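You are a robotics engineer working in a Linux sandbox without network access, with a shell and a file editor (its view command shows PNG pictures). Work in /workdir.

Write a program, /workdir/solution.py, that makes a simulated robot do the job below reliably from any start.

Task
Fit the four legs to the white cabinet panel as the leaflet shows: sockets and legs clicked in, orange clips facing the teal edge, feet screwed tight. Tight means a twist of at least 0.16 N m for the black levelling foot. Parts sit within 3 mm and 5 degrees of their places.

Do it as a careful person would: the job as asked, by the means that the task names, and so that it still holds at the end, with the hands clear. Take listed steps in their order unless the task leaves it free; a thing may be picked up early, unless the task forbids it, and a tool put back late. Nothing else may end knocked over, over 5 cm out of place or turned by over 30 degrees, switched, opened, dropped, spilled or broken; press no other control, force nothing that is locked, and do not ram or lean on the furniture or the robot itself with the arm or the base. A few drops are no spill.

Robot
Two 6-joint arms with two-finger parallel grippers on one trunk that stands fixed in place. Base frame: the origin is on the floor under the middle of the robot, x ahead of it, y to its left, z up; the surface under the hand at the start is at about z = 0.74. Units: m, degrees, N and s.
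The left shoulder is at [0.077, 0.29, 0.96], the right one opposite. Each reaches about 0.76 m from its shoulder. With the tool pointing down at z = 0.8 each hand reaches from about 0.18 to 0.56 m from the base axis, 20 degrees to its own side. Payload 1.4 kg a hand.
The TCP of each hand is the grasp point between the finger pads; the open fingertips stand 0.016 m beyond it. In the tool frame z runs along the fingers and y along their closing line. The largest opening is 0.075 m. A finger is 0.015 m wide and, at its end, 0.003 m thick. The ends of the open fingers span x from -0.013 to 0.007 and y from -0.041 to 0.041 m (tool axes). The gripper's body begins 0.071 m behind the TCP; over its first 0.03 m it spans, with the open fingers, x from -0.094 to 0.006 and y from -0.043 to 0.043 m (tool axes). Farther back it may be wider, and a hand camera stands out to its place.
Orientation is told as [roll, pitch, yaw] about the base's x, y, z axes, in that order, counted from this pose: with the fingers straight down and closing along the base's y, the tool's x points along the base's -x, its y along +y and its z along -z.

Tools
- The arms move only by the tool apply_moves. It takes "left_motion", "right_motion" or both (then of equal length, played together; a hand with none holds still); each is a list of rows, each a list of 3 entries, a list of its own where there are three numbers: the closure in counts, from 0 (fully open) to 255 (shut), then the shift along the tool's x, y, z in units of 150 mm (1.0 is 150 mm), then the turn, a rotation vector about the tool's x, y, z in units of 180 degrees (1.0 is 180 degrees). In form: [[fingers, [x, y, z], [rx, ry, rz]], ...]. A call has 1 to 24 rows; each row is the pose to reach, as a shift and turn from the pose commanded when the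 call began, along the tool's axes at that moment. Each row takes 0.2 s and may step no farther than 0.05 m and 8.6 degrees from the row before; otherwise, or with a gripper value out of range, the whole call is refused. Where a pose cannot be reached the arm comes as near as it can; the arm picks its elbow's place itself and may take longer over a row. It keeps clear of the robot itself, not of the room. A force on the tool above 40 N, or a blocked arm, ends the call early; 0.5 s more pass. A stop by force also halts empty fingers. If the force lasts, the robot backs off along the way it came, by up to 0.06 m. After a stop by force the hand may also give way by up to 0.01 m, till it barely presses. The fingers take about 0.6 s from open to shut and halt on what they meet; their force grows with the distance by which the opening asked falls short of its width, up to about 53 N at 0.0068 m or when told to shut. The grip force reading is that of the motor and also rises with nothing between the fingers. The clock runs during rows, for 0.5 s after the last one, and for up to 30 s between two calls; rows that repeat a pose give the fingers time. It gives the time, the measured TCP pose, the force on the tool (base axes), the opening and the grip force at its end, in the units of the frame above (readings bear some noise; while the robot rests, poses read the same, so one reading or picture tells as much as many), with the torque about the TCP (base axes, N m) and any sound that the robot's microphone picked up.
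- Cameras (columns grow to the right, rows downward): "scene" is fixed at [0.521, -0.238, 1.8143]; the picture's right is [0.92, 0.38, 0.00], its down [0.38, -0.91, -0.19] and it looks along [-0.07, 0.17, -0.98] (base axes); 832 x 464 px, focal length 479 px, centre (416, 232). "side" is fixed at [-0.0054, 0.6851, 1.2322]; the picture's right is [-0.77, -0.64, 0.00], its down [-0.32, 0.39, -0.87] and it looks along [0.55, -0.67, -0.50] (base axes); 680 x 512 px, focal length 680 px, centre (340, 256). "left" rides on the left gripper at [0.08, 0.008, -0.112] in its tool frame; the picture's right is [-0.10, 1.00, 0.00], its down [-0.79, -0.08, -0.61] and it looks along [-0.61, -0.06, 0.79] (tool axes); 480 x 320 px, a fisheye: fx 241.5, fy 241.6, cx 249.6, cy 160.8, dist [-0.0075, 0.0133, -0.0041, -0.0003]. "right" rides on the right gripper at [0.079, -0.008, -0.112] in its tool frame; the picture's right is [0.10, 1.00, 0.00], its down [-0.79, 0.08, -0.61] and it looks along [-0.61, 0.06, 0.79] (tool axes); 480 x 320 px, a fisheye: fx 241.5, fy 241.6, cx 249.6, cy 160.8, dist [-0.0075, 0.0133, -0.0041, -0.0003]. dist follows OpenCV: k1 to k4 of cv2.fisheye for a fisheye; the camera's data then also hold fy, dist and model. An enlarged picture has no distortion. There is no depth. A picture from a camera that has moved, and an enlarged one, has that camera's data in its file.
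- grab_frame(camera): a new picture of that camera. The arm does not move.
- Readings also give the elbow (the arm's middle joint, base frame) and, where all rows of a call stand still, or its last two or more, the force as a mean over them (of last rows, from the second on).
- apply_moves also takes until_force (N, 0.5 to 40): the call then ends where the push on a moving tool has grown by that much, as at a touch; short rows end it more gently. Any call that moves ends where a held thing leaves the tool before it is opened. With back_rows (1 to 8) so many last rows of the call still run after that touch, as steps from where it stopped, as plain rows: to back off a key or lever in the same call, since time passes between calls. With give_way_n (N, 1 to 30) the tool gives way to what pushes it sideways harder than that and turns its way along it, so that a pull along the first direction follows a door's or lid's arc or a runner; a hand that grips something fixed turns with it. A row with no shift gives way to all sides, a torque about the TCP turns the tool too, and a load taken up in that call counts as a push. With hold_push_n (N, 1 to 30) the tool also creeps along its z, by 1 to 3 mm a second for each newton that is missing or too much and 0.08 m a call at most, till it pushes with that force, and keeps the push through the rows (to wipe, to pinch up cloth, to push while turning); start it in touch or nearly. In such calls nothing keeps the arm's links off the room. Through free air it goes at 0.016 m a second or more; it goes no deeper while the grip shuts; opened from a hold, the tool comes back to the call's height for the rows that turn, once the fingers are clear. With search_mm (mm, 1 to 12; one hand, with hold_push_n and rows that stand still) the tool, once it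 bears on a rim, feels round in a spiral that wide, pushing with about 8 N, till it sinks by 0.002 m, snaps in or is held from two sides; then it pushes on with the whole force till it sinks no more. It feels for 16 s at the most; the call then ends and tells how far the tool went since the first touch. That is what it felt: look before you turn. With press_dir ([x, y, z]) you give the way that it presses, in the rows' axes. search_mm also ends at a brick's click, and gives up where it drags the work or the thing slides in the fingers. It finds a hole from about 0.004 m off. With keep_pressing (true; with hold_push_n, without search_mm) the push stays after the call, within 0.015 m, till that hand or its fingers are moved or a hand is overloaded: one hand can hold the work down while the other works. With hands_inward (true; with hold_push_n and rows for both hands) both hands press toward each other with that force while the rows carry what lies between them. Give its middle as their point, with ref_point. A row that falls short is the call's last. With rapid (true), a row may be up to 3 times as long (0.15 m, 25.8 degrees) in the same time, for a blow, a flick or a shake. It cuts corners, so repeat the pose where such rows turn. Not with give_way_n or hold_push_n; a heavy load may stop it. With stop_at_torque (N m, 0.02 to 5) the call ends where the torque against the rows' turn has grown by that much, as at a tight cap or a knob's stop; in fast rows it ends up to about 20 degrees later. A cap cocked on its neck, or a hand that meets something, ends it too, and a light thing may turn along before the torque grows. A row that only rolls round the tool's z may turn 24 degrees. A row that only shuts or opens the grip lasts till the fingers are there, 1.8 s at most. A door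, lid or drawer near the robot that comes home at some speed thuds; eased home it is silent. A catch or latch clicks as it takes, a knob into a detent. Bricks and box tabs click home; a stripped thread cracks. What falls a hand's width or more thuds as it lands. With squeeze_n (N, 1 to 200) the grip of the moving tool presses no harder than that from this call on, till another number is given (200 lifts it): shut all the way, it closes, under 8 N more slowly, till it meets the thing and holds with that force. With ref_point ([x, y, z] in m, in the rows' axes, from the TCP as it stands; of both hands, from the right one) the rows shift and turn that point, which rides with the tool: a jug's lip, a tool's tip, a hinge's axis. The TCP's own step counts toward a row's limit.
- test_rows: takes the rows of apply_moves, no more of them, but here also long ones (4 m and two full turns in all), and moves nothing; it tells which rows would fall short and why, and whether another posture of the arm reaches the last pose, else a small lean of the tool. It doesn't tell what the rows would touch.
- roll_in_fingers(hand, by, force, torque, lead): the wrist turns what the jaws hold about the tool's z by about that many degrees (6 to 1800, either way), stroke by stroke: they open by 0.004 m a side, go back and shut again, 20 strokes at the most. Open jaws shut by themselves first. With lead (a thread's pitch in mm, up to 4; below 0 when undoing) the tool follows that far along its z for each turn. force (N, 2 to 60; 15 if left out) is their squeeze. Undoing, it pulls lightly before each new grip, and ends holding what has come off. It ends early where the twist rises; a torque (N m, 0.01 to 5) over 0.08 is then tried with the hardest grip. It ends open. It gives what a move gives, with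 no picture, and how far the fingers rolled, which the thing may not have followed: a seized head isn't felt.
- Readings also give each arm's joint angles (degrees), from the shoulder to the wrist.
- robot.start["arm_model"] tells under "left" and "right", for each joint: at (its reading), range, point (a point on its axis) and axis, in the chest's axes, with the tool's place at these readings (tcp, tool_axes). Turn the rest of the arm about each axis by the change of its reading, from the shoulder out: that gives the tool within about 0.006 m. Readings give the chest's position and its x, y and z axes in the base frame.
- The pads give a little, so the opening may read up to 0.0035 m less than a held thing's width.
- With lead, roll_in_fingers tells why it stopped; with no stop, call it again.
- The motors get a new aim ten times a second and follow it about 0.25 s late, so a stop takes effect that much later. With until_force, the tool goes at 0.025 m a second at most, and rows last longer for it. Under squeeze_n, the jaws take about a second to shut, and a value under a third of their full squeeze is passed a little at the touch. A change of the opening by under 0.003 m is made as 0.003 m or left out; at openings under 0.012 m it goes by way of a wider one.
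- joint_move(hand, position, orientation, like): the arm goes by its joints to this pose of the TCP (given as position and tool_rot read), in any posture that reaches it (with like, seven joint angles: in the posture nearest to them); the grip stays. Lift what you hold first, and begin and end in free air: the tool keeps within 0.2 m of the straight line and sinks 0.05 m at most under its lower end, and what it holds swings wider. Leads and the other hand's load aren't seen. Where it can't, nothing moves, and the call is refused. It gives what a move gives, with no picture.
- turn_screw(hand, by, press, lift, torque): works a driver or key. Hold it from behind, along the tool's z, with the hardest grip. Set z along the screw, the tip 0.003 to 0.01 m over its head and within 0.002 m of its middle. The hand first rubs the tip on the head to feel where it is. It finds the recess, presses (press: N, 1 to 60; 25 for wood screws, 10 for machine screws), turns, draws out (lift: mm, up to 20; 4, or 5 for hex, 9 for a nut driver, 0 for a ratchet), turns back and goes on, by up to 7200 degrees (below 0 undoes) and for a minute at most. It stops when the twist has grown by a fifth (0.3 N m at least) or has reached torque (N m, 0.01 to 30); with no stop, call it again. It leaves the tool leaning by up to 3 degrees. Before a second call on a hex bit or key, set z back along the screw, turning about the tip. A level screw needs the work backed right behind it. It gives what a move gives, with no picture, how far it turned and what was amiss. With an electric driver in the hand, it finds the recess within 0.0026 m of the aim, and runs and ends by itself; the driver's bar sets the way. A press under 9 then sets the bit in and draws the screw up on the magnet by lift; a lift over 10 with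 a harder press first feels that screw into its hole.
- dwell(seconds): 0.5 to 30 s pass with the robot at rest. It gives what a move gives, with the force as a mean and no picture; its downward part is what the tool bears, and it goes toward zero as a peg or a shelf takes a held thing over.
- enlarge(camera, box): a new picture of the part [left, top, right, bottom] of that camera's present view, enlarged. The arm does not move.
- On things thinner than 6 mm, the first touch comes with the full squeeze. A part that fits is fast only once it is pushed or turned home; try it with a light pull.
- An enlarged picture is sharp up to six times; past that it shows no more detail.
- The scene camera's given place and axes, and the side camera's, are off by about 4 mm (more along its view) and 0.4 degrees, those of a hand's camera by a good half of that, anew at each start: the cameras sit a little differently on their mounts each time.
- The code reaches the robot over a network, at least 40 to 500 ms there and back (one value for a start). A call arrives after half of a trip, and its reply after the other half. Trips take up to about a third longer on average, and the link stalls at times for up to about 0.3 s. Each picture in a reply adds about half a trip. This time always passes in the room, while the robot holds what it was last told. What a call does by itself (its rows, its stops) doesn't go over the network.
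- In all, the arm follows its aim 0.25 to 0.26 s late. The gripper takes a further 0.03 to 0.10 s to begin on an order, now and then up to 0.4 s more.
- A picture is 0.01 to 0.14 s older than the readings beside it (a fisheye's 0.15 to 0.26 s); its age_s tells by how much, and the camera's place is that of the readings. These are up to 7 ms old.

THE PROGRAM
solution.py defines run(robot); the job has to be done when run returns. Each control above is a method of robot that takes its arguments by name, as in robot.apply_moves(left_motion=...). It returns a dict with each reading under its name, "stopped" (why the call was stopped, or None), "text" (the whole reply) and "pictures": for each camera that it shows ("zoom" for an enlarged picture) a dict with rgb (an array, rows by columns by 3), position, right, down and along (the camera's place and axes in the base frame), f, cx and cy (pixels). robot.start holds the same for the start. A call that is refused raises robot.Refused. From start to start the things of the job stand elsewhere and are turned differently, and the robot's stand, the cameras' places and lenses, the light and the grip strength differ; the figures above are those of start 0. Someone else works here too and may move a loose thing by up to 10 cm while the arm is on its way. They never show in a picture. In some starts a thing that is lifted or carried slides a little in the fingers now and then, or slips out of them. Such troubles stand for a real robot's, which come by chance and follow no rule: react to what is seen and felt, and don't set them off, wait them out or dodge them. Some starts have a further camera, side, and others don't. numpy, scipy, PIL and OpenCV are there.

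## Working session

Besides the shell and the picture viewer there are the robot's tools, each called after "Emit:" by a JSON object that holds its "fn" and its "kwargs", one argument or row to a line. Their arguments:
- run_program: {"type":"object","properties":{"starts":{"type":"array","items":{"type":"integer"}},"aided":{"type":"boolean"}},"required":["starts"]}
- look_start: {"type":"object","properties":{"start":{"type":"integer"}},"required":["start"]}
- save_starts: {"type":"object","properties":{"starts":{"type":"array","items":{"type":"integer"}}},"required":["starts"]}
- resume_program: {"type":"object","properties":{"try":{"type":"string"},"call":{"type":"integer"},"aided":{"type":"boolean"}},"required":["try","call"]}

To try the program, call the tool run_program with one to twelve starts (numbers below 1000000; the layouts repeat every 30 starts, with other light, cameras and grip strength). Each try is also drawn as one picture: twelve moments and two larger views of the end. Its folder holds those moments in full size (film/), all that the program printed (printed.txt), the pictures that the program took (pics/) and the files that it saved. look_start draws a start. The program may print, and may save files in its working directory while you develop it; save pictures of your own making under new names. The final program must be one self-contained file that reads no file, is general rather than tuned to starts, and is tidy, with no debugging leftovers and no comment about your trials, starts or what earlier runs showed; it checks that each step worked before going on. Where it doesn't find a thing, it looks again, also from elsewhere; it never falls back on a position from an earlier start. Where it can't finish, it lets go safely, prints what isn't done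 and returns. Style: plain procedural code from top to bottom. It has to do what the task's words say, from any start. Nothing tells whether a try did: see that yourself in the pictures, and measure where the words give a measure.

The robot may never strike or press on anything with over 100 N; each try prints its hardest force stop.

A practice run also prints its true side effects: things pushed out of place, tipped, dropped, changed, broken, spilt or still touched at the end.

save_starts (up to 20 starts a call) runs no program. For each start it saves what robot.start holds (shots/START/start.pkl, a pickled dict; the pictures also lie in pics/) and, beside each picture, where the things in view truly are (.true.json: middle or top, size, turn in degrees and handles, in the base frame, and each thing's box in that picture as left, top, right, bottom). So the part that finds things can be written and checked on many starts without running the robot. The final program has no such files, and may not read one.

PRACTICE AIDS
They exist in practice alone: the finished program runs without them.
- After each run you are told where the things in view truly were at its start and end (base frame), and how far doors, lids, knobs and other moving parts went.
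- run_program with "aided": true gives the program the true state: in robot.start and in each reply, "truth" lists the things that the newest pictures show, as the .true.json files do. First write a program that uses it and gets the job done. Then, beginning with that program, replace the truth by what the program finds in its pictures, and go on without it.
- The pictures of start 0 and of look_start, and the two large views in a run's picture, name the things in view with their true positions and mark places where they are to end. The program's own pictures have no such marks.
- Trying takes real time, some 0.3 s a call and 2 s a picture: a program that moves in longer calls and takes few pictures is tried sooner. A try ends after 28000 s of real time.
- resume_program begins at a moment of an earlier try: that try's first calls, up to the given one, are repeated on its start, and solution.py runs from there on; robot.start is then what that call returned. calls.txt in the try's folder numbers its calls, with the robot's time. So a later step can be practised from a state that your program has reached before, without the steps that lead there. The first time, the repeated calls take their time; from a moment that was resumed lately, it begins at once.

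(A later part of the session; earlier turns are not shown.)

```bash
cd /workdir && cat src/d_plan.py
```

```text
# ---------------------------------------------------------------- keeping clear

# Balls that stand for a part in the hand: x, y, z, radius.
PART_BALLS = {
    "socket": [(0, 0, 0.02, 0.028)],
    "leg": [(0, 0, z, 0.018) for z in (0.012, 0.037, 0.063, 0.088)],
    "clip": [(0, 0, 0.008, 0.023), (0.036, -0.015, 0.008, 0.012), (0.036, 0.015, 0.008, 0.012)],
    "foot": [(0, 0, 0.02, 0.028)],
}
# Balls along the arm: the link, then x, y, z, radius.
ARM_BALLS = np.array([(2, 0, 0, 0.1, 0.045), (2, 0, 0, 0.18, 0.042), (3, 0, 0, 0, 0.042), (4, 0, 0, 0, 0.04),
                      (4, -0.036, 0, 0, 0.032), (5, 0, 0, 0.04, 0.035)])


def hand_balls(gap):
    """Balls that fill the gripper and its camera: x, y, z in the tool frame, radius, and the room it should have."""
    balls = []
    for count, z in enumerate((0.0145, 0.006, -0.006, -0.02, -0.036, -0.05), 2):
        radius = np.interp(z, (-0.055, 0.016), (0.011, 0.0015))
        front = np.interp(z, (-0.052, 0.016), (-0.094, -0.007))
        balls += [(x, side * (gap / 2 + radius), z, radius, 0.0042 - 0.08 * z)
                  for x in np.linspace(front + 1.4 * radius, 0.006 - radius, count) for side in (-1, 1)]
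    balls += [(x, y, -0.077, 0.016, 0.009) for x in (-0.08, -0.056, -0.032, -0.008) for y in (-0.029, 0, 0.029)]
    balls += [(x, y, -0.1, 0.016, 0.011) for x in (-0.08, -0.044, -0.008) for y in (-0.029, 0.029)]
    balls += [(x, 0, -0.125, 0.013, 0.01) for x in (0.01, 0.033, 0.056)]
    housing = box_corners((-0.008, -0.016, -0.008, 0.008, 0.016, 0.008))
    camera = carry(shift(0.086, 0, -0.117) @ spin("y", -CAMERA_TILT), housing)
    return np.array(balls + [(*corner, 0.006, 0.009) for corner in camera])


def obstacles(part=None):
    """All things but this part, which may be one that is only thought to be elsewhere."""
    own = part and part.get("was", part)
    return [thing for thing in JOB["fixtures"] + JOB["loose"] + JOB["fitted"] + [JOB["panel"]] if thing is not own]


def distance_to(things, points):
    """How far each point is from the nearest of the things, up to 0.1 m."""
    flat = points.reshape(-1, 3)
    nearest = np.full(len(flat), 0.1)
    for thing in things:
        hull = carry(thing["pose"], hull_points(thing["kind"]))
        near = np.arange(len(flat))
        for axis in (2, 1, 0):
            values = flat[near, axis]
            near = near[(values > hull[:, axis].min() - 0.07) & (values < hull[:, axis].max() + 0.07)]
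        if len(near):
            local = carry(inverse(thing["pose"]), flat[near])
            nearest[near] = np.minimum(nearest[near], distance(thing["kind"], local))
    return nearest.reshape(points.shape[:-1])


def in_sight(eye, points):
    """Which of the points nothing hides from the eye."""
    hits = [first_hit(thing["kind"], carry(inverse(thing["pose"]), eye), unit(points - eye) @ thing["pose"][:3, :3])
            for thing in JOB["fixtures"] + JOB["fitted"]]
    return np.min(np.where(np.greater(hits, 0), hits, np.inf), 0) > length(points - eye) - 0.005


def ball_places(frames, balls):
    """Where these balls of the hand and those of the arm lie, for each set of frames."""
    arm = [carry(frames[:, int(ball[0])], ball[1:4])[:, None] for ball in ARM_BALLS]
    return np.concatenate([carry(frames[:, 6], balls[:, :3])] + arm, 1)


def clearances(hand, q, balls, things):
    """For each row of motor angles, the room round each of these balls and of the arm's, and what it should be.

    The robot guards its own body by the motors' angles, wherever the hand truly is, so both count there.
    """
    frames = true_links(hand, q)
    points = ball_places(frames, balls)
    room = np.minimum(distance_to(things, points), distance_to(BODY, ball_places(links(hand, q), balls)) - 0.003)
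    for link, size in ((1, UPPER_ARM), (2, FOREARM)):
        local = carry(inverse(frames[:, link]), points[:, :len(balls)])
        local[..., 2] -= np.clip(local[..., 2], 0, size)
        room[:, :len(balls)] = np.minimum(room[:, :len(balls)], length(local) - 0.042)
    return room - np.append(balls[:, 3], ARM_BALLS[:, 4]), np.append(balls[:, 4], [0.012] * len(ARM_BALLS))


def raised(tool, up, back):
    """A tool pose, raised and drawn back along the fingers."""
    return shift(z=up) @ tool @ shift(z=-back)


def rate(hand, tools, gap, things, ways=((0, 0),), costs=0.0):
    """Add to the costs of tool poses for tight places, tight joints and a straight elbow; inf rules a pose out.

    Each pose is tried raised and drawn back along the fingers by each pair of lengths in ways.
    """
    flat = tools.reshape(-1, 4, 4)
    worst = np.where(np.isfinite(costs) & (tools[..., 2, 2] < 0.2), 0, np.inf).ravel()
    for way in ways:
        alive = np.flatnonzero(np.isfinite(worst))
        q = motor_angles(hand, raised(flat[alive], *way))
        worst[alive[slack(q) < 0]] = np.inf
        alive, q = alive[slack(q) >= 0], q[slack(q) >= 0]
        room, wanted = clearances(hand, q, hand_balls(gap), things)
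        ease = (room / wanted).min(1)
        cost = 6 * np.maximum(1.3 - ease, 0) ** 2 + 2 * np.maximum(1 - slack(q) / (12 * DEG), 0) ** 2
        cost += 3 * np.maximum(1 - (q[:, 2] - JOINT_LOW[2]) / (30 * DEG), 0) ** 2
        fits = (room > (0.4 - 0.04 * JOB["setbacks"]) * wanted - 0.0008).all(1)
        worst[alive] = np.maximum(worst[alive], np.where(fits, cost, np.inf))
    return costs + worst.reshape(tools.shape[:-2])


def route(hand, start, goal, gap, held, margin=0.025):
    """Waypoints from start to goal (motor angles) that keep the margin from all things, or None."""
    balls, things = hand_balls(gap), obstacles()
    if held:
        extra = np.array(PART_BALLS[held["kind"]])
        balls = np.vstack([balls, np.c_[carry(held["grip"], extra[:, :3]), extra[:, 3], extra[:, 3]]])
    ends = np.array([start, goal])
    at_ends = clearances(hand, ends, balls, things)[0].min(1)

    def is_clear(q):
        moved = vector_of((inverse(links(hand, ends)[:, None, 6]) @ links(hand, q)[:, 6]).reshape(-1, 4, 4))
        away = (length(moved[:, :3]) + 0.1 * length(moved[:, 3:])).reshape(2, -1)
        need = np.minimum((at_ends[:, None] - 0.002 + 0.15 * away).min(0), margin)
        return clearances(hand, q, balls, things)[0].min(1) > need

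    known = {}

    def is_open(first, second):
        key = first.tobytes() + second.tobytes()
        if key not in known:
            known[key] = is_clear(np.linspace(first, second, int(np.abs(second - first).max() / 0.04) + 4)[1:-1]).all()
        return known[key]

    if is_open(start, goal):
        return [goal]
    vias = [start + share * (goal - start) - (0, back, fold, 0, 0, 0) for share in (0, 0.15, 0.5, 0.85, 1)
            for back in (0.12, 0.25, 0.45, 0.7) for fold in (-0.25, 0, 0.15)]
    vias = np.vstack([vias, ends.repeat(40, 0) + JOB["chance"].normal((0, -0.2, 0, 0, 0, 0), 0.2, (80, 6))])
    vias = vias[slack(vias) > 0]
    vias = vias[is_clear(vias)]
    weights = np.array([1, 1, 1, 0.5, 0.4, 0.25])
    lengths = length((vias - start) * weights)[:, None] + length((vias[:, None] - vias) * weights) + length(
        (vias - goal) * weights) - 0.15 * np.eye(len(vias))
    for first, second in zip(*np.unravel_index(np.argsort(lengths, axis=None), lengths.shape)):
        way = [start, vias[first], vias[second], goal]
        if all(is_open(way[k], way[k + 1]) for k in (0, 2, 1)):
            return way[1:]
        if len(known) > 400:
            break
    return None


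# ---------------------------------------------------------------- choosing grips

WIDTH = {"socket": 0.044, "leg": 0.032, "clip": 0.044, "foot": 0.0556}
OPENING = {"socket": 0.060, "leg": 0.041, "clip": 0.060, "foot": 0.072}
# Heights of a part's lower end over the panel: where it meets its hole or leg, and where it then comes to rest.
RIM = {"socket": 0.0, "leg": 0.028, "clip": 0.105, "foot": 0.105}
SEAT = {"socket": -0.012, "leg": 0.005, "clip": 0.028, "foot": 0.096}
HOVER, DRAG = 0.045, 0.055


def grips(kind, awkward=False):
    """Tool poses in a part's frame, by the turn about its axis and the style of grip, and what each costs.

    A style is a tilt from the axis, a height on it, and how far the tool stays short of it. A leg that the
    hand's camera sees end on hides its own lower end.
    """
    styles = []
    for tilt in np.arange(-90, 91, 3.75 if awkward and kind != "leg" else 7.5) * DEG:
        tip = 0.008 * np.cos(tilt) + 0.007 * abs(np.sin(tilt))
        height, short = {"socket": (0.02 + tip, 0.008), "clip": (0.004 + tip, 0.008), "foot": (0.029, 0.004),
                         "leg": (0.078, 0.007)}[kind]
        end_on = np.exp(-((tilt + CAMERA_TILT) / (14 * DEG)) ** 2)
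        styles.append((tilt, height, short, 4 * end_on if kind == "leg" else 0.6 * tilt**2))
        if awkward and kind != "leg" and abs(tilt) > 30 * DEG:
            styles.append((tilt, height, 0.013, 2 + 0.6 * tilt**2))
    if awkward and kind == "leg":
        styles += [(side * tilt * DEG, height, short, 300 * (short - 0.007) + 1)
                   for side in (-1, 1) for tilt in range(45, 150, 15)
                   for height in (0.015, 0.05, 0.085) for short in (0.007, 0.011, 0.0145, 0.0175, 0.02)]
    tilt, height, short, costs = np.array(styles).T
    azimuth = np.arange(0, 360, 7.5 if awkward else 10)[:, None] * DEG
    tools = shift(z=height) @ spin("z", azimuth) @ pointing(0, tilt) @ shift(z=-short)
    balls = hand_balls(WIDTH[kind] + 0.005)
    tried = tools if kind == "clip" else tools[:1]
    fits = (distance(kind, carry(tried, balls[:, :3])) - balls[:, 3]).min(-1) > 0.0015
    return tools, np.where(fits, costs, np.inf) + 0 * azimuth


def seat(kind, hole):
    return JOB["panel"]["pose"] @ shift(*HOLES[hole]) @ shift(z=SEAT[kind])


def strain(hand, tools, force):
    """The cost of pressing down with that force, by how far the soft joints have to be wound up.

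    The robot refuses an aim that lies in its own body, even if the hand never gets there.
    """
    wound = motor_angles(hand, tools, -force * UP)
    cost = (np.abs(wound - motor_angles(hand, tools)).max(-1) / (13 * DEG)) ** 4
    room = clearances(hand, wound.reshape(-1, 6), hand_balls(0.04)[-35:], [])[0].min(1).reshape(cost.shape)
    return np.where((slack(wound) > -2 * DEG) & (room > 0.008), np.minimum(cost, 4), 5)


def placing_costs(hand, kind, hole, tools, costs=0.0):
    """The costs of putting a part in at this hole, for tool poses given in its frame."""
    tools, top = seat(kind, hole) @ tools, RIM[kind] - SEAT[kind] + 0.03
    ways = [(up, 0) for up in np.linspace(0, top, int(top / 0.03) + 2)]
    costs = rate(hand, tools, OPENING[kind], obstacles(), ways, costs)
    return costs + (strain(hand, tools, 24) if kind == "socket" else 1 - tools[..., 2, 2] ** 2)


def way_out(kind):
    """The steps in lifting a part, each up and back along the fingers. A socket may stand in a rack."""
    return (0.018, 0) if kind == "socket" else (0.009, 0.012), (0.018, 0.03)


def picking_costs(hand, part, tools, costs=0.0, more_things=()):
    """The costs of taking a part up or putting it down, for tool poses given in its frame."""
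    tools, gap, things = part["pose"] @ tools, OPENING[part["kind"]], [*obstacles(part), *more_things]
    costs = np.where(tools[..., 2, 2] < -0.4, costs, np.inf)
    costs = rate(hand, tools, gap, things + [part], ((0, 0), (0, 0.02), (0, HOVER)), costs)
    return np.maximum(costs, rate(hand, tools, gap, things, way_out(part["kind"]), usable(costs)))


def usable(costs):
    return np.where(np.isinf(costs), np.inf, 0.0)


def turned_freely(kind, costs):
    """A round part may be put down with any turn about its axis; a clip should have leeway to either side."""
    if kind == "clip":
        return costs + np.isinf(np.roll(costs, 1, 0)) + np.isinf(np.roll(costs, -1, 0))
    return costs.min(0)


def free_spots(part):
    """The part in poses in which it could be put down for a new grip, at the roomiest spots near the arms."""
    kind = part["kind"]
    points = np.stack(np.meshgrid(np.arange(0.26, 0.62, 0.02), np.arange(-0.5, 0.5, 0.02), TABLE + 0.02), -1)
    points = points.reshape(-1, 3)[on_table(points.reshape(-1, 3), 0.07)]
    on_panel = np.abs(carry(inverse(JOB["panel"]["pose"]), points)[:, :2] / (0.06, 0.09)).max(1) < 1
    things = [thing for thing in obstacles(part) if thing["kind"] not in ("table", "panel")]
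    room = np.where(on_panel, distance_to(things, points + 0.02 * UP), distance_to(things + [JOB["panel"]], points))
    merits = np.where(room > (0.058 if kind == "leg" else 0.046), np.minimum(room, 0.07), -np.inf)
    merits -= 0.05 * length(points[:, :2] - (0.38, 0)) + JOB["chance"].uniform(0, 0.005, len(points))
    spots = []
    while np.isfinite(merits.max()) and len(spots) < 6:
        spots.append(points[merits.argmax()])
        merits[length(points - spots[-1]) < 0.08] = -np.inf
    tilts = (90,) if kind == "leg" else [tilt for tilt in RESTS[kind] if tilt < tilt_of(part["pose"]) + 20]
    return [{"kind": kind, "pose": resting(kind, spot, tilt, azimuth * DEG)} for spot in spots for tilt in tilts
            for azimuth in (range(0, 360, 45) if tilt or kind == "clip" else [0])]


def best_of(costs):
    """The least of the costs, with a little chance in it so that a second try goes another way, and its index."""
    costs = costs + JOB["chance"].uniform(0, 0.02 + 0.3 * JOB["setbacks"], costs.shape)
    return costs.min(), np.unravel_index(costs.argmin(), costs.shape)


def doubt_of(part):
    """The cost of a part that showed badly, or that has been missed at this place before."""
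    misses = sum(length(middle(part["kind"], part["pose"]) - point) < 0.02 for point in JOB["misses"])
    return 2.4 * misses + 2.7 * (part.get("merit", 99) < 30)


def pick_options(parts, awkward):
    """Each hand on each of the parts, with the costs of its grips."""
    options = [(hand, part, picking_costs(hand, part, *grips(part["kind"], awkward)) + doubt_of(part))
               for part in parts for hand in HANDS]
    return [option for option in options if np.isfinite(option[2]).any()]


def staging_plans(options, placing):
    """Plans to put one of the parts down where a better grip can be had; placing holds the costs from then on."""
    plans = []
    for hand in HANDS:
        mine = [option for option in options if option[0] == hand]
        if not mine:
            continue
        kind = mine[0][1]["kind"]
        (tools, costs), (plain_tools, plain_costs) = grips(kind, True), grips(kind)
        easiest = turned_freely(kind, np.min([option[2] for option in mine], 0))
        for spot in free_spots(mine[0][1]):
            level = np.abs((spot["pose"] @ tools)[..., 2, 1]) < (0.1 if tilt_of(spot["pose"]) > 60 else 0.5)
            worthwhile = level & (easiest < easiest.min() + 4)
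            putting = turned_freely(kind, picking_costs(hand, spot, tools, np.where(worthwhile, 0, np.inf)))
            if np.isfinite(putting).any():
                onward = min(picking_costs(other, spot, plain_tools, plain_costs + placing[other]).min()
                             for other in HANDS)
                onward = 4 + min(onward, 30 + tilt_of(spot["pose"]) / 10)
                plans += [{"cost": best_of(picking + putting + onward)[0], "hand": hand, "part": part, "tools": tools,
                           "costs": costs + putting, "spot": spot} for _, part, picking in mine]
    return plans


def hardship(part, more_things=()):
    """The cost of the easiest grip in which a part can be taken up."""
    return min(picking_costs(hand, part, *grips(part["kind"], True), more_things).min() for hand in HANDS)


def remoteness(part):
    """The cost of a part's place, by its distance from the shoulders and the grips that it leaves."""
    reach = min(length(middle(part["kind"], part["pose"]) - SHOULDER[hand]) for hand in HANDS)
    return 60 * max(reach - 0.6, 0) + min(hardship(part), 12)


def drag_ways(part):
    """The best directions in which to draw a part to a better place, with their costs. A leg goes along or across."""
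    kind, axis, present = part["kind"], part["pose"][:3, 2], remoteness(part)
    things = [thing for thing in obstacles(part) if thing["kind"] != "table"]
    ways = []
    for way in carry(spin("z", np.arctan2(axis[1], axis[0])), circle(1, 0, 4 if kind == "leg" else 12)):
        halfway, moved = (dict(part, pose=shift(*step * way) @ part["pose"], was=part) for step in (DRAG / 2, DRAG))
        end, cost = middle(kind, moved["pose"]), remoteness(moved)
        room = distance_to(things, np.array([outline(halfway), outline(moved)])).min()
        if on_table(end, 0.025) and cost < present:
            ways.append((cost + 250 * max(0.012 - room, 0) + 2 * ~in_sight(JOB["scene_eye"], end[None])[0], way))
    return sorted(ways, key=lambda way: way[0])[:4]


def drag_plans(part):
    """Plans to draw a part out of an awkward place with shut fingertips: on a foot, in a clip, behind the rest."""
    kind, chance, count = part["kind"], JOB["chance"], 15000
    centre, things, plans = middle(kind, part["pose"]), obstacles(part), []
    on_top = kind == "foot" and abs(part["pose"][2, 2]) > 0.9
    if kind == "leg" and not 60 < tilt_of(part["pose"]) < 120:
        return []
    for way_cost, way in drag_ways(part):
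        back = ((centre - outline(part)) @ way).max()
        behind = (0, 0) if on_top else (0, 0.012) if kind == "clip" else (back, back + 0.022)
        highest = centre[2] + (0.021 if on_top else 0.008 if kind == "leg" else 0.002)
        heights = (highest if on_top else support(centre)[0] + 0.003, highest)
        tips = centre - way * chance.uniform(*behind, (count, 1))
        tips[:, 2] = chance.uniform(*heights, count)
        tilts = chance.uniform(0, 68, count) * DEG
        tools = shift(*tips.T) @ pointing(chance.uniform(-90, 90, count) * DEG, tilts)
        tools = tools @ spin("z", chance.uniform(-120, 120, count) * DEG)
        corners = FINGERTIP[carry(tools, FINGERTIP)[..., 2].argmin(1)]
        tools = tools @ shift(*-corners.T)
        nearer = shift(*way * (0 if on_top or kind == "clip" else 0.005))
        for hand in HANDS:
            costs = rate(hand, tools, 0, things + [part], ((0, 0), (0.015, 0), (0.03, 0), (0.02, HOVER)),
                         tilts**2 + 150 * (tips[:, 2] - tips[:, 2].min()))
            for change, others in ((nearer, things + [part]), (shift(*DRAG * way), things)):
                costs = rate(hand, change @ tools, 0, others, ((0, 0), (0.03, 0)), costs)
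            if np.isfinite(costs).any():
                cost, index = best_of(costs)
                plans.append({"cost": 10 + (way_cost + cost) / 2, "hand": hand, "part": part, "tool": tools[index],
                              "way": way, "fingertip": corners[index] if on_top else None})
    return plans


def plans_for(parts, kind, hole):
    """Plans for getting one of these parts to the hole, or at least nearer to it."""
    plans, placing = [], {}

    def least():
        return min((plan["cost"] for plan in plans), default=np.inf)

    for awkward in (False, True):
        if least() < 7:
            break
        tools, costs = grips(kind, awkward)
        options = pick_options(parts, awkward)
        if awkward and kind == "leg":
            break
        placing[awkward] = {hand: turned_freely(kind, placing_costs(hand, kind, hole, tools, usable(costs)))
                            for hand in HANDS}
        for hand, part, picking in options:
            way = length(part["pose"][:2, 3] - seat(kind, hole)[:2, 3])
            plans.append({"cost": best_of(picking + placing[awkward][hand] + way)[0], "hand": hand, "part": part,
                          "tools": tools, "costs": costs + placing[awkward][hand]})
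    if least() > 7:
        plans += staging_plans(options, placing[False])
    if least() > 12:
        plans += [plan for part in parts for plan in drag_plans(part)]
    return [plan for plan in plans if np.isfinite(plan["cost"])]


def choose(kind, hole):
    """The best plan for this hole, or None. The part that would be the hardest to get at later on goes first."""
    parts = [part for part in JOB["loose"] if part["kind"] == kind]
    later = [{"kind": kind, "pose": seat(kind, other)} for other in range(len(HOLES))]
    ranks = [(hardship(part, later), part) for part in parts if doubt_of(part) < 5 and JOB["setbacks"] < 6]
    for group in [[part] for rank, part in sorted(ranks, key=lambda entry: -entry[0]) if rank > 5] + [parts]:
        plans = plans_for(group, kind, hole)
        if plans:
            return min(plans, key=lambda plan: plan["cost"])
    return None
```

```bash
cd /workdir && sed -n 1,420p src/e_job.py
```

```text
# ---------------------------------------------------------------- moving about

PARK = {"left": np.array([80, -10, 105, 80, 0, 0]) * DEG, "right": np.array([-80, -10, 105, 80, 0, 0]) * DEG}


def apart(first, second):
    """The distance and the angle between two poses."""
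    change = vector_of((inverse(first) @ second).reshape(-1, 4, 4)).reshape(np.shape(second)[:-2] + (6,))
    return length(change[..., :3]), length(change[..., 3:])


def follow_route(hand, goal, gap, margin):
    arm = ARM[hand]
    arm["haven"] = None
    if not arm["held"] and gap < gap_of(hand):
        set_fingers(hand, gap)
    for share in (1, 0.6, 0.3):
        way = route(hand, read_angles(hand), goal, gap_of(hand), arm["held"], margin * share)
        if way:
            move(hand, way, share * (0.7 if arm["held"] else 1), rest=2)
            return
    raise Setback(f"no clear way for the {hand} arm")


def park(hand):
    if np.abs(read_angles(hand) - PARK[hand]).max() > 0.1:
        follow_route(hand, PARK[hand], FULL_GAP, 0.04)
        joint_move(hand, PARK[hand])


def travel(hand, tool, gap=0.0, margin=0.025):
    """Go round all that is in the way to this pose, with the other arm parked; an empty hand opens to the gap."""
    park(HANDS[hand == "left"])
    follow_route(hand, motor_angles(hand, tool), gap, margin)
    ARM[hand]["haven"] = tool
    if ARM[hand]["held"]:
        check_grip(hand)
    else:
        set_fingers(hand, gap)


def straight(start, goal):
    """Poses along a straight line, without its start."""
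    change = vector_of(inverse(start) @ goal)
    count = int(max(length(change[:3]) / 0.012, length(change[3:]) / (4 * DEG))) + 1
    return np.array([start @ pose_of(change * share) for share in np.arange(1, count + 1) / count])


def eased(start, waypoints):
    """The same way in joint space, in small steps that begin and end gently, so that the soft arm does not swing."""
    points = np.vstack([start, waypoints])
    along = np.append(0, np.cumsum(np.abs(np.diff(points, axis=0)).max(1) + 1e-9))
    count = max(int(along[-1] / (1.8 * DEG)) + 1, len(waypoints), 4)
    stops = along[-1] * (1 - np.cos(np.linspace(0, np.pi, count + 1)[1:])) / 2
    return np.stack([np.interp(stops, along, angles) for angles in points.T], 1)


def nudge(hand, tool):
    """Go straight to a pose near by, aiming past it by the joints' friction. Returns how far off the tool ends."""
    q, wanted = read_angles(hand), motor_angles(hand, straight(tool_pose(hand), tool))
    if slack(wanted).min() < -2 * DEG:
        raise Setback(f"the {hand} arm does not reach there")
    lag = np.clip(ARM[hand]["aim"] - q, -1.2 * DEG, 1.2 * DEG)
    lead = np.clip(lag + 3 * (wanted - q), np.minimum(lag, -FRICTION), np.maximum(lag, FRICTION))
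    move(hand, eased(ARM[hand]["aim"], wanted + lead), rest=1)
    return tool_pose(hand)[:3, 3] - tool[:3, 3]


def steer(hand, tool, tolerance=0.01):
    """Go straight to a pose near by, and correct till the tool is that near, or in the end almost."""
    for allowance in (0, 0, 0, 0.001, 0.002, 0.003, 0.005, 0.006):
        if length(nudge(hand, tool)) < tolerance + allowance:
            return
    raise Setback(f"the {hand} hand is held up")


def pushing(hand, tool, forces, point=(0, 0, 0)):
    """Motor angles that keep the tool in this pose while the downward push of that point runs through these values."""
    steps = np.concatenate([np.linspace(low, high, int(abs(high - low) / 3) + 2)[1:]
                            for low, high in zip(forces, forces[1:])])
    return np.array([motor_angles(hand, tool, -force * UP, point) for force in steps])


def relax(hand):
    """Take the push off the tool where it is."""
    drive(hand, [read_angles(hand)], pace=0.7, rest=1)


def check_grip(hand):
    kind = ARM[hand]["held"]["kind"]
    if gap_of(hand) < 0.01:
        ARM[hand]["held"] = None
        raise Setback(f"the {kind} is not in the fingers")
    if not -0.005 < gap_of(hand) - WIDTH[kind] < 0.002:
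        raise Setback(f"the {kind} sits badly in the fingers")


def let_go(hand):
    kind, ARM[hand]["held"] = ARM[hand]["held"]["kind"], None
    set_fingers(hand, min(max(OPENING[kind], gap_of(hand) + 0.008), FULL_GAP))


# ---------------------------------------------------------------- looking

MARKS = np.concatenate([top_corners("panel"), HOLES])


def screens():
    """The things behind which loose parts cannot be made out."""
    return JOB["fitted"] + [thing for thing in JOB["fixtures"] if thing["kind"] in ("leaflet", "beam")]


def survey():
    """Look at the whole table from above, with both arms parked."""
    for hand in HANDS:
        park(hand)
    whole = scene_view()
    find_panel(whole)
    JOB["fixtures"] = find_fixtures(whole)
    view = sharp_scene(whole)
    hide(view, JOB["fitted"])
    panel = fit(view, "panel", JOB["panel"]["pose"], (0.005, 0.005, 0.01, 0.003, 0.003, 0.05),
                (0.003, 0.002, 0.001, 0.001))["pose"]
    if not JOB["scene_lift"]:
        JOB["scene_lift"] = PANEL_TOP - panel[2, 3]
        view["pose"] = shift(z=JOB["scene_lift"]) @ view["pose"]
    move_panel(panel)
    JOB["fixtures"] += find_trunk(view)
    JOB["scene_eye"] = view["pose"][:3, 3]
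    hidden = [part for part in JOB["loose"] if part.get("hidden")]
    JOB["loose"] = hidden + parts_in(view, screens() + hidden)


def viewpoints(hand, points, count):
    """Tool poses, as unlike each other as can be, from which the hand's camera takes in these points."""
    chance, trials = JOB["chance"], 12000
    centre = np.maximum(points.mean(0), (0.27, -1, 0))
    places = centre + chance.uniform((-0.2, -0.35, 0.17), (0.08, 0.35, 0.27), (trials, 3))
    tools = shift(*places.T) @ pointing(chance.uniform(-np.pi, np.pi, trials), chance.uniform(-35, 55, trials) * DEG)
    pixels = fisheye_pixels(hand, tools, points)
    tools = tools[((pixels > (85, 20)) & (pixels < (415, 230))).all((1, 2)) & (places[:, 0] > 0.27)]
    tools = tools[slack(motor_angles(hand, tools)) > 8 * DEG]
    q = motor_angles(hand, tools)
    room = clearances(hand, q, hand_balls(0), obstacles())[0]
    free = clearances(hand, q, hand_balls(0), [])[0]
    roomy = (room >= np.minimum(free, 0.05)).all(1) & (free.min(1) > 0.02)
    tools, q = tools[roomy], q[roomy]
    if not len(q):
        return []
    chosen = [np.argmin(length(q - np.median(q, 0)))]
    while len(chosen) < count:
        chosen.append(np.argmax(length(q[:, None] - q[chosen]).min(1)))
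    return tools[chosen]


def solve_errors(hand, sights):
    """Find the arm's errors that best explain how the panel was seen. Returns each sight's miss, in rad."""
    q, on_camera, seen = map(np.array, zip(*sights))

    def misses(shares):
        errors = shares * ERROR_SPREAD
        cameras = true_links(hand, q, errors)[:, 6] @ ARM[hand]["camera"] @ pose_of(errors[18:]) @ on_camera
        return np.append((unit(carry(inverse(cameras) @ JOB["panel"]["pose"], MARKS)) - seen) / 0.002, shares)

    result = least_squares(misses, ARM[hand]["errors"] / ERROR_SPREAD, loss="soft_l1", f_scale=2)
    ARM[hand]["errors"] = result.x * ERROR_SPREAD
    return 0.002 * np.sqrt((result.fun[:-len(ERROR_SPREAD)].reshape(len(q), -1) ** 2).mean(1))


def calibrate(hand):
    """Look at the panel from many sides, to learn how the arm differs from its readings."""
    sights, misses = [], []
    ARM[hand]["errors"] = np.zeros(len(ERROR_SPREAD))
    corners = carry(JOB["panel"]["pose"], top_corners("panel"))
    for tool in viewpoints(hand, corners, 10):
        travel(hand, tool, margin=0.05)
        view, pose = hand_view(hand, corners, 25), JOB["panel"]["pose"]
        hide(view, [])
        if len(sights) < 3:
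            pose = rough_match(view, "panel", pose, 0.07)[0]
        panel = fit(view, "panel", pose, (0.02, 0.02, 0.02, 0.08, 0.08, 0.08),
                    (0.03, 0.03, 0.02, 0.015, 0.01, 0.006, 0.004, 0.002, 0.001, 0.001))
        if panel["share"] > 0.7:
            rays = unit(carry(inverse(view["pose"]) @ panel["pose"], MARKS))
            sights.append((read_angles(hand), view["on_camera"], rays))
            misses = solve_errors(hand, sights)
    if np.sum(np.less(misses, 0.005)) < 8:
        raise Setback(f"the {hand} hand's pictures of the panel do not agree")
    ARM[hand]["known"] = True


def look_at(hand, part):
    """Find a loose part anew with the hand's camera."""
    kind, centre = part["kind"], middle(part["kind"], part["pose"])
    view = hand_view(hand, outline(part), 30)
    hide(view, [other for other in JOB["loose"] + JOB["fitted"] if other is not part])
    seen = match(view, kind, centre, 0.014, [part["pose"]])
    if not is_seen(seen) and (seen["share"] < 0.7 or seen["outline"] < 25):
        JOB["misses"].append(centre)
        part["hidden"] = False
        raise Setback(f"the {kind} is not where it was")
    part["pose"] = seen["pose"]


def held_part(hand):
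    held = ARM[hand]["held"]
    return {"kind": held["kind"], "pose": tool_pose(hand) @ held["grip"]}


def look_in_hand(hand):
    """See how the part sits in the fingers, where it can slide and swing but not move sideways."""
    part, tool = held_part(hand), tool_pose(hand)
    kind, grip = part["kind"], ARM[hand]["held"]["grip"]
    view = hand_view(hand, outline(part), 25)
    view["plain"] = False
    hide(view, [])
    spread = np.array([0.004, 0.001, 0.004, 0.02, 0.04, 0.1 if kind == "clip" else 0.02])
    guesses = [tool @ shift(x, 0, z) @ spin("y", swing * DEG) @ grip for swing in range(-24, 25, 6)
               for x, z in ((0, 0), (-0.007, 0), (0.007, 0), (0, -0.007), (0, 0.007))]

    def likelihood(trial):
        slid = length(middle(kind, trial["pose"]) - middle(kind, part["pose"]))
        evidence = trial["merit"] / 40 if kind == "leg" else trial["share"]
        return evidence - apart(part["pose"], trial["pose"])[1] / (60 * DEG) - slid / 0.2

    seen = max((fit(view, kind, guess, spread, (0.004, 0.003, 0.002, 0.002, 0.001, 0.001), tool[:3, :3])
                for guess in guesses), key=likelihood)
    if seen["share"] > 0.55 and seen["outline"] > 25:
        pose, spread = seen["pose"], spread * (1, 1, 1, 1, 2.5, 1)
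        if kind == "foot" and apart(part["pose"], pose)[1] < 7 * DEG:
            # The wide rim hides the rest of a foot, so that a slight swing cannot be told from none.
            pose, spread[3:] = turned_like(kind, pose, part["pose"]), 0.003
        seen = fit(view, kind, pose, spread, (0.002, 0.001, 0.001), tool[:3, :3])
        ARM[hand]["held"]["grip"] = inverse(tool) @ seen["pose"]


def stack_at(hole):
    return [part for part in JOB["fitted"] if part["hole"] == hole]


def look_at_panel(hand, hole):
    """A picture of a hole and what stands in it, and how far the panel is off as this arm sees it from here.

    Where the hand hides the edges round the hole, a wider picture is taken.
    """
    panel = JOB["panel"]["pose"]
    for radius in (0.09, 0.22):
        marks = np.vstack([circle(radius, 0, 8), 0.13 * UP * bool(stack_at(hole))])
        view = hand_view(hand, carry(panel, HOLES[hole] + marks))
        view["plain"] = False
        if ARM[hand]["held"]:
            view["hidden"].append(project(view, outline(held_part(hand))))
        hide(view, JOB["loose"] + JOB["fitted"])
        seen = fit(view, "panel", panel, (0.005, 0.005, 0.002, 0.015, 0.015, 0.03),
                   (0.01, 0.007, 0.005, 0.003, 0.002, 0.001))
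        if seen["outline"] > 20:
            break
    if (1 - seen["share"]) * seen["outline"] > 4 + 0.2 * seen["outline"]:
        raise Setback("the panel is not where it was")
    return view, seen["pose"] @ inverse(panel)


def see_fitted(view, part, poses, spread):
    """The best fit of a fitted part from these guesses. One that is missing before it is fast is struck off."""
    hide(view, [other for other in JOB["loose"] + JOB["fitted"]
                if other.get("hole") != part["hole"] or other["kind"] != part["kind"] and top_of(other) > top_of(part)])
    seen = max((fit(view, part["kind"], pose, spread, (0.006, 0.004, 0.003, 0.002, 0.001, 0.001)) for pose in poses),
               key=lambda trial: trial["merit"])
    aside = carry(inverse(poses[0]), middle(part["kind"], seen["pose"]))[:2]
    if seen["outline"] > (45 if part["fast"] else 20) and seen["share"] < 0.55 or length(aside) > 0.007:
        part["doubts"] += 1
        if part["doubts"] > 1 and not part["fast"]:
            JOB["fitted"] = [other for other in JOB["fitted"] if other is not part]
        raise Setback(f"the {part['kind']} does not stand in its place")
    return seen


def top_of(part):
    return SEAT[part["kind"]] + HEIGHT[part["kind"]]


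def look_at_hole(hand, hole):
    """How far the panel is off as this arm sees it from here, and how far the hole or the top of what stands in it."""
    view, change = look_at_panel(hand, hole)
    point = carry(JOB["panel"]["pose"], HOLES[hole])
    found = carry(change, point)
    if stack_at(hole):
        part = max(stack_at(hole), key=top_of)
        spread = (0.001, 0.001, 0.001, 0.02, 0.02, 0.01) if part["fast"] else (0.002, 0.002, 0.006, 0.05, 0.05, 0.01)
        seen = see_fitted(view, part, [change @ part["pose"]], spread)["pose"]
        point, found = (carry(pose, HEIGHT[part["kind"]] * UP) for pose in (part["pose"], seen))
    return change, shift(*found) @ spin("z", heading(change)) @ shift(*-point)


def look_at_clip(hand, clip):
    """See which way a fitted clip faces. Returns whether it showed well enough."""
    view, change = look_at_panel(hand, clip["hole"])
    guesses = change @ clip["pose"] @ spin("z", np.arange(0, 360, 12) * DEG)
    seen = see_fitted(view, clip, guesses, (0.001, 0.001, 0.003, 0.02, 0.02, 0.2))
    if seen["outline"] < 60 or seen["share"] < 0.7:
        return False
    clip["pose"] = clip["pose"] @ spin("z", heading(inverse(guesses[0]) @ seen["pose"]))
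    return True


def look_over(points, hands=HANDS):
    """Take a hand to where its camera best sees these points. Returns which hand, or None."""
    options = []
    for hand in hands:
        for tool in viewpoints(hand, points, 16):
            eye = carry(tool, ARM[hand]["camera"][:3, 3])
            options.append((in_sight(eye, points).mean() - length(eye - points.mean(0)), hand, tool))
    if not options:
        return None
    _, hand, tool = max(options, key=lambda option: option[0])
    travel(hand, tool, margin=0.04)
    return hand


def search(kind):
    """Look over the table with the hands' cameras, first where the scene camera is blind, till such a part is found."""
    patch = np.stack(np.meshgrid(*[np.linspace(-0.08, 0.08, 5)] * 2, 0.0), -1).reshape(-1, 3)
    points = np.stack(np.meshgrid(np.arange(0.15, 0.81, 0.02), np.arange(-0.6, 0.6, 0.02), TABLE + 0.02), -1)
    points = points.reshape(-1, 3)[on_table(points.reshape(-1, 3), 0.01)]
    points = points[[not any(covers(thing, point) for thing in obstacles()) for point in points]]
    blind = ~in_sight(JOB["scene_eye"], points - (0.02, 0, 0)) | ~in_sight(JOB["scene_eye"], points + (0.02, 0, 0))
    needs = 1.0 + 5 * blind + JOB["chance"].uniform(0, JOB["setbacks"], len(points))
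    near = np.abs(points[:, None] - points).max(-1) < 0.085
    while needs.sum() > 30:
        index = np.argmax(near @ needs)
        needs[near[index]] = 0
        hand = look_over(points[near[index]])
        if hand:
            view = hand_view(hand, points[index] + 1.5 * patch)
            found = [dict(part, hidden=True) for part in parts_in(view, screens() + JOB["loose"])
                     if part["kind"] == kind and part["share"] > 0.78]
            JOB["loose"] += found
            if found:
                return


# ---------------------------------------------------------------- handling loose parts

def approach(hand, part, tool, gap):
    """Go to this pose near a loose part and find the part anew; if it is hidden from there, look on the way."""
    points = outline(part)
    hidden = in_sight(carry(tool, ARM[hand]["camera"][:3, 3]), points + 0.012 * UP).mean() < 0.6
    if hidden and look_over(points, [hand]):
        look_at(hand, part)
    travel(hand, tool, gap)
    if not hidden:
        look_at(hand, part)


def squared_up(grip):
    """A part's pose in the tool frame once the closing fingers have laid its axis midway between them."""
    x, y, z = grip[:3, 2]
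    grip = (spin("x", np.arcsin(y) * np.sign(z)) if abs(z) > 0.7 else spin("z", -np.arcsin(y) * np.sign(x))) @ grip
    return shift(y=-grip[1, 3]) @ grip


def pick(hand, part, tools, costs):
    """Take the part with the best of these grips, as seen from close by. Returns whether one of them fits."""
    kind, looked = part["kind"], False
    for _ in range(4):
        turns = apart(tool_pose(hand), part["pose"] @ tools)[1]
        cost, index = best_of(picking_costs(hand, part, tools, costs) + 8 * looked * np.minimum(turns, 0.5))
        if np.isinf(cost):
            return False
        tool = part["pose"] @ tools[index]
        if looked and turns[index] < 15 * DEG:
            break
        approach(hand, part, tool @ shift(z=-HOVER), OPENING[kind])
        looked = True
    else:
        raise Setback(f"the {kind} does not lie still")
    JOB["misses"].append(middle(kind, part["pose"]))
    if apart(tool_pose(hand), tool @ shift(z=-HOVER))[1] > 3 * DEG:
        steer(hand, tool @ shift(z=-HOVER), 0.005)
    if kind == "clip":
        tool = shift(z=-0.002) @ tool
    steer(hand, tool @ shift(z=-0.02), 0.002)
    steer(hand, tool, 0.0015)
    grip = inverse(tool_pose(hand)) @ part["pose"]
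    set_fingers(hand, 0)
    if not -0.005 < gap_of(hand) - WIDTH[kind] < 0.002:
        set_fingers(hand, FULL_GAP if gap_of(hand) > WIDTH[kind] else OPENING[kind])
        steer(hand, tool @ shift(z=-HOVER), 0.01)
        raise Setback(f"the fingers missed the {kind}")
    JOB["misses"].pop()
    ARM[hand]["held"] = {"kind": kind, "grip": squared_up(grip), "from": part["pose"]}
    JOB["loose"] = [other for other in JOB["loose"] if other is not part]
    for way in way_out(kind):
        steer(hand, raised(tool, *way), 0.008)
    check_grip(hand)
    return True


def put_down(hand, wished=()):
    """Put the held part down as wished, or else where it suits the grip, if need be from just above that place."""
    held = ARM[hand]["held"]
    kind = held["kind"]
    spots = [*wished, *(spot["pose"] for spot in free_spots({"kind": kind, "pose": held["from"]}))]
    if not any(covers(thing, held["from"][:3, 3]) for thing in JOB["fitted"]):
        spots.append(held["from"])
    turns = spin("z", np.arange(0, 1 if kind == "clip" else 360, 5) * DEG)
    for above, pose in ((above, pose) for above in (0, 0.005, 0.012, 0.025) for pose in spots):
        release = shift(z=above) @ pose
        cost, index = best_of(picking_costs(hand, {"kind": kind, "pose": release}, turns @ inverse(held["grip"])))
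        if np.isfinite(cost):
            break
    else:
        raise Setback(f"there is no place to put the {kind} down")
    near, clear = way_out(kind)
    travel(hand, raised(release @ turns[index] @ inverse(held["grip"]), *clear))
    look_in_hand(hand)
    tool = release @ turns[index] @ inverse(held["grip"])
    steer(hand, raised(tool, *near), 0.003)
```

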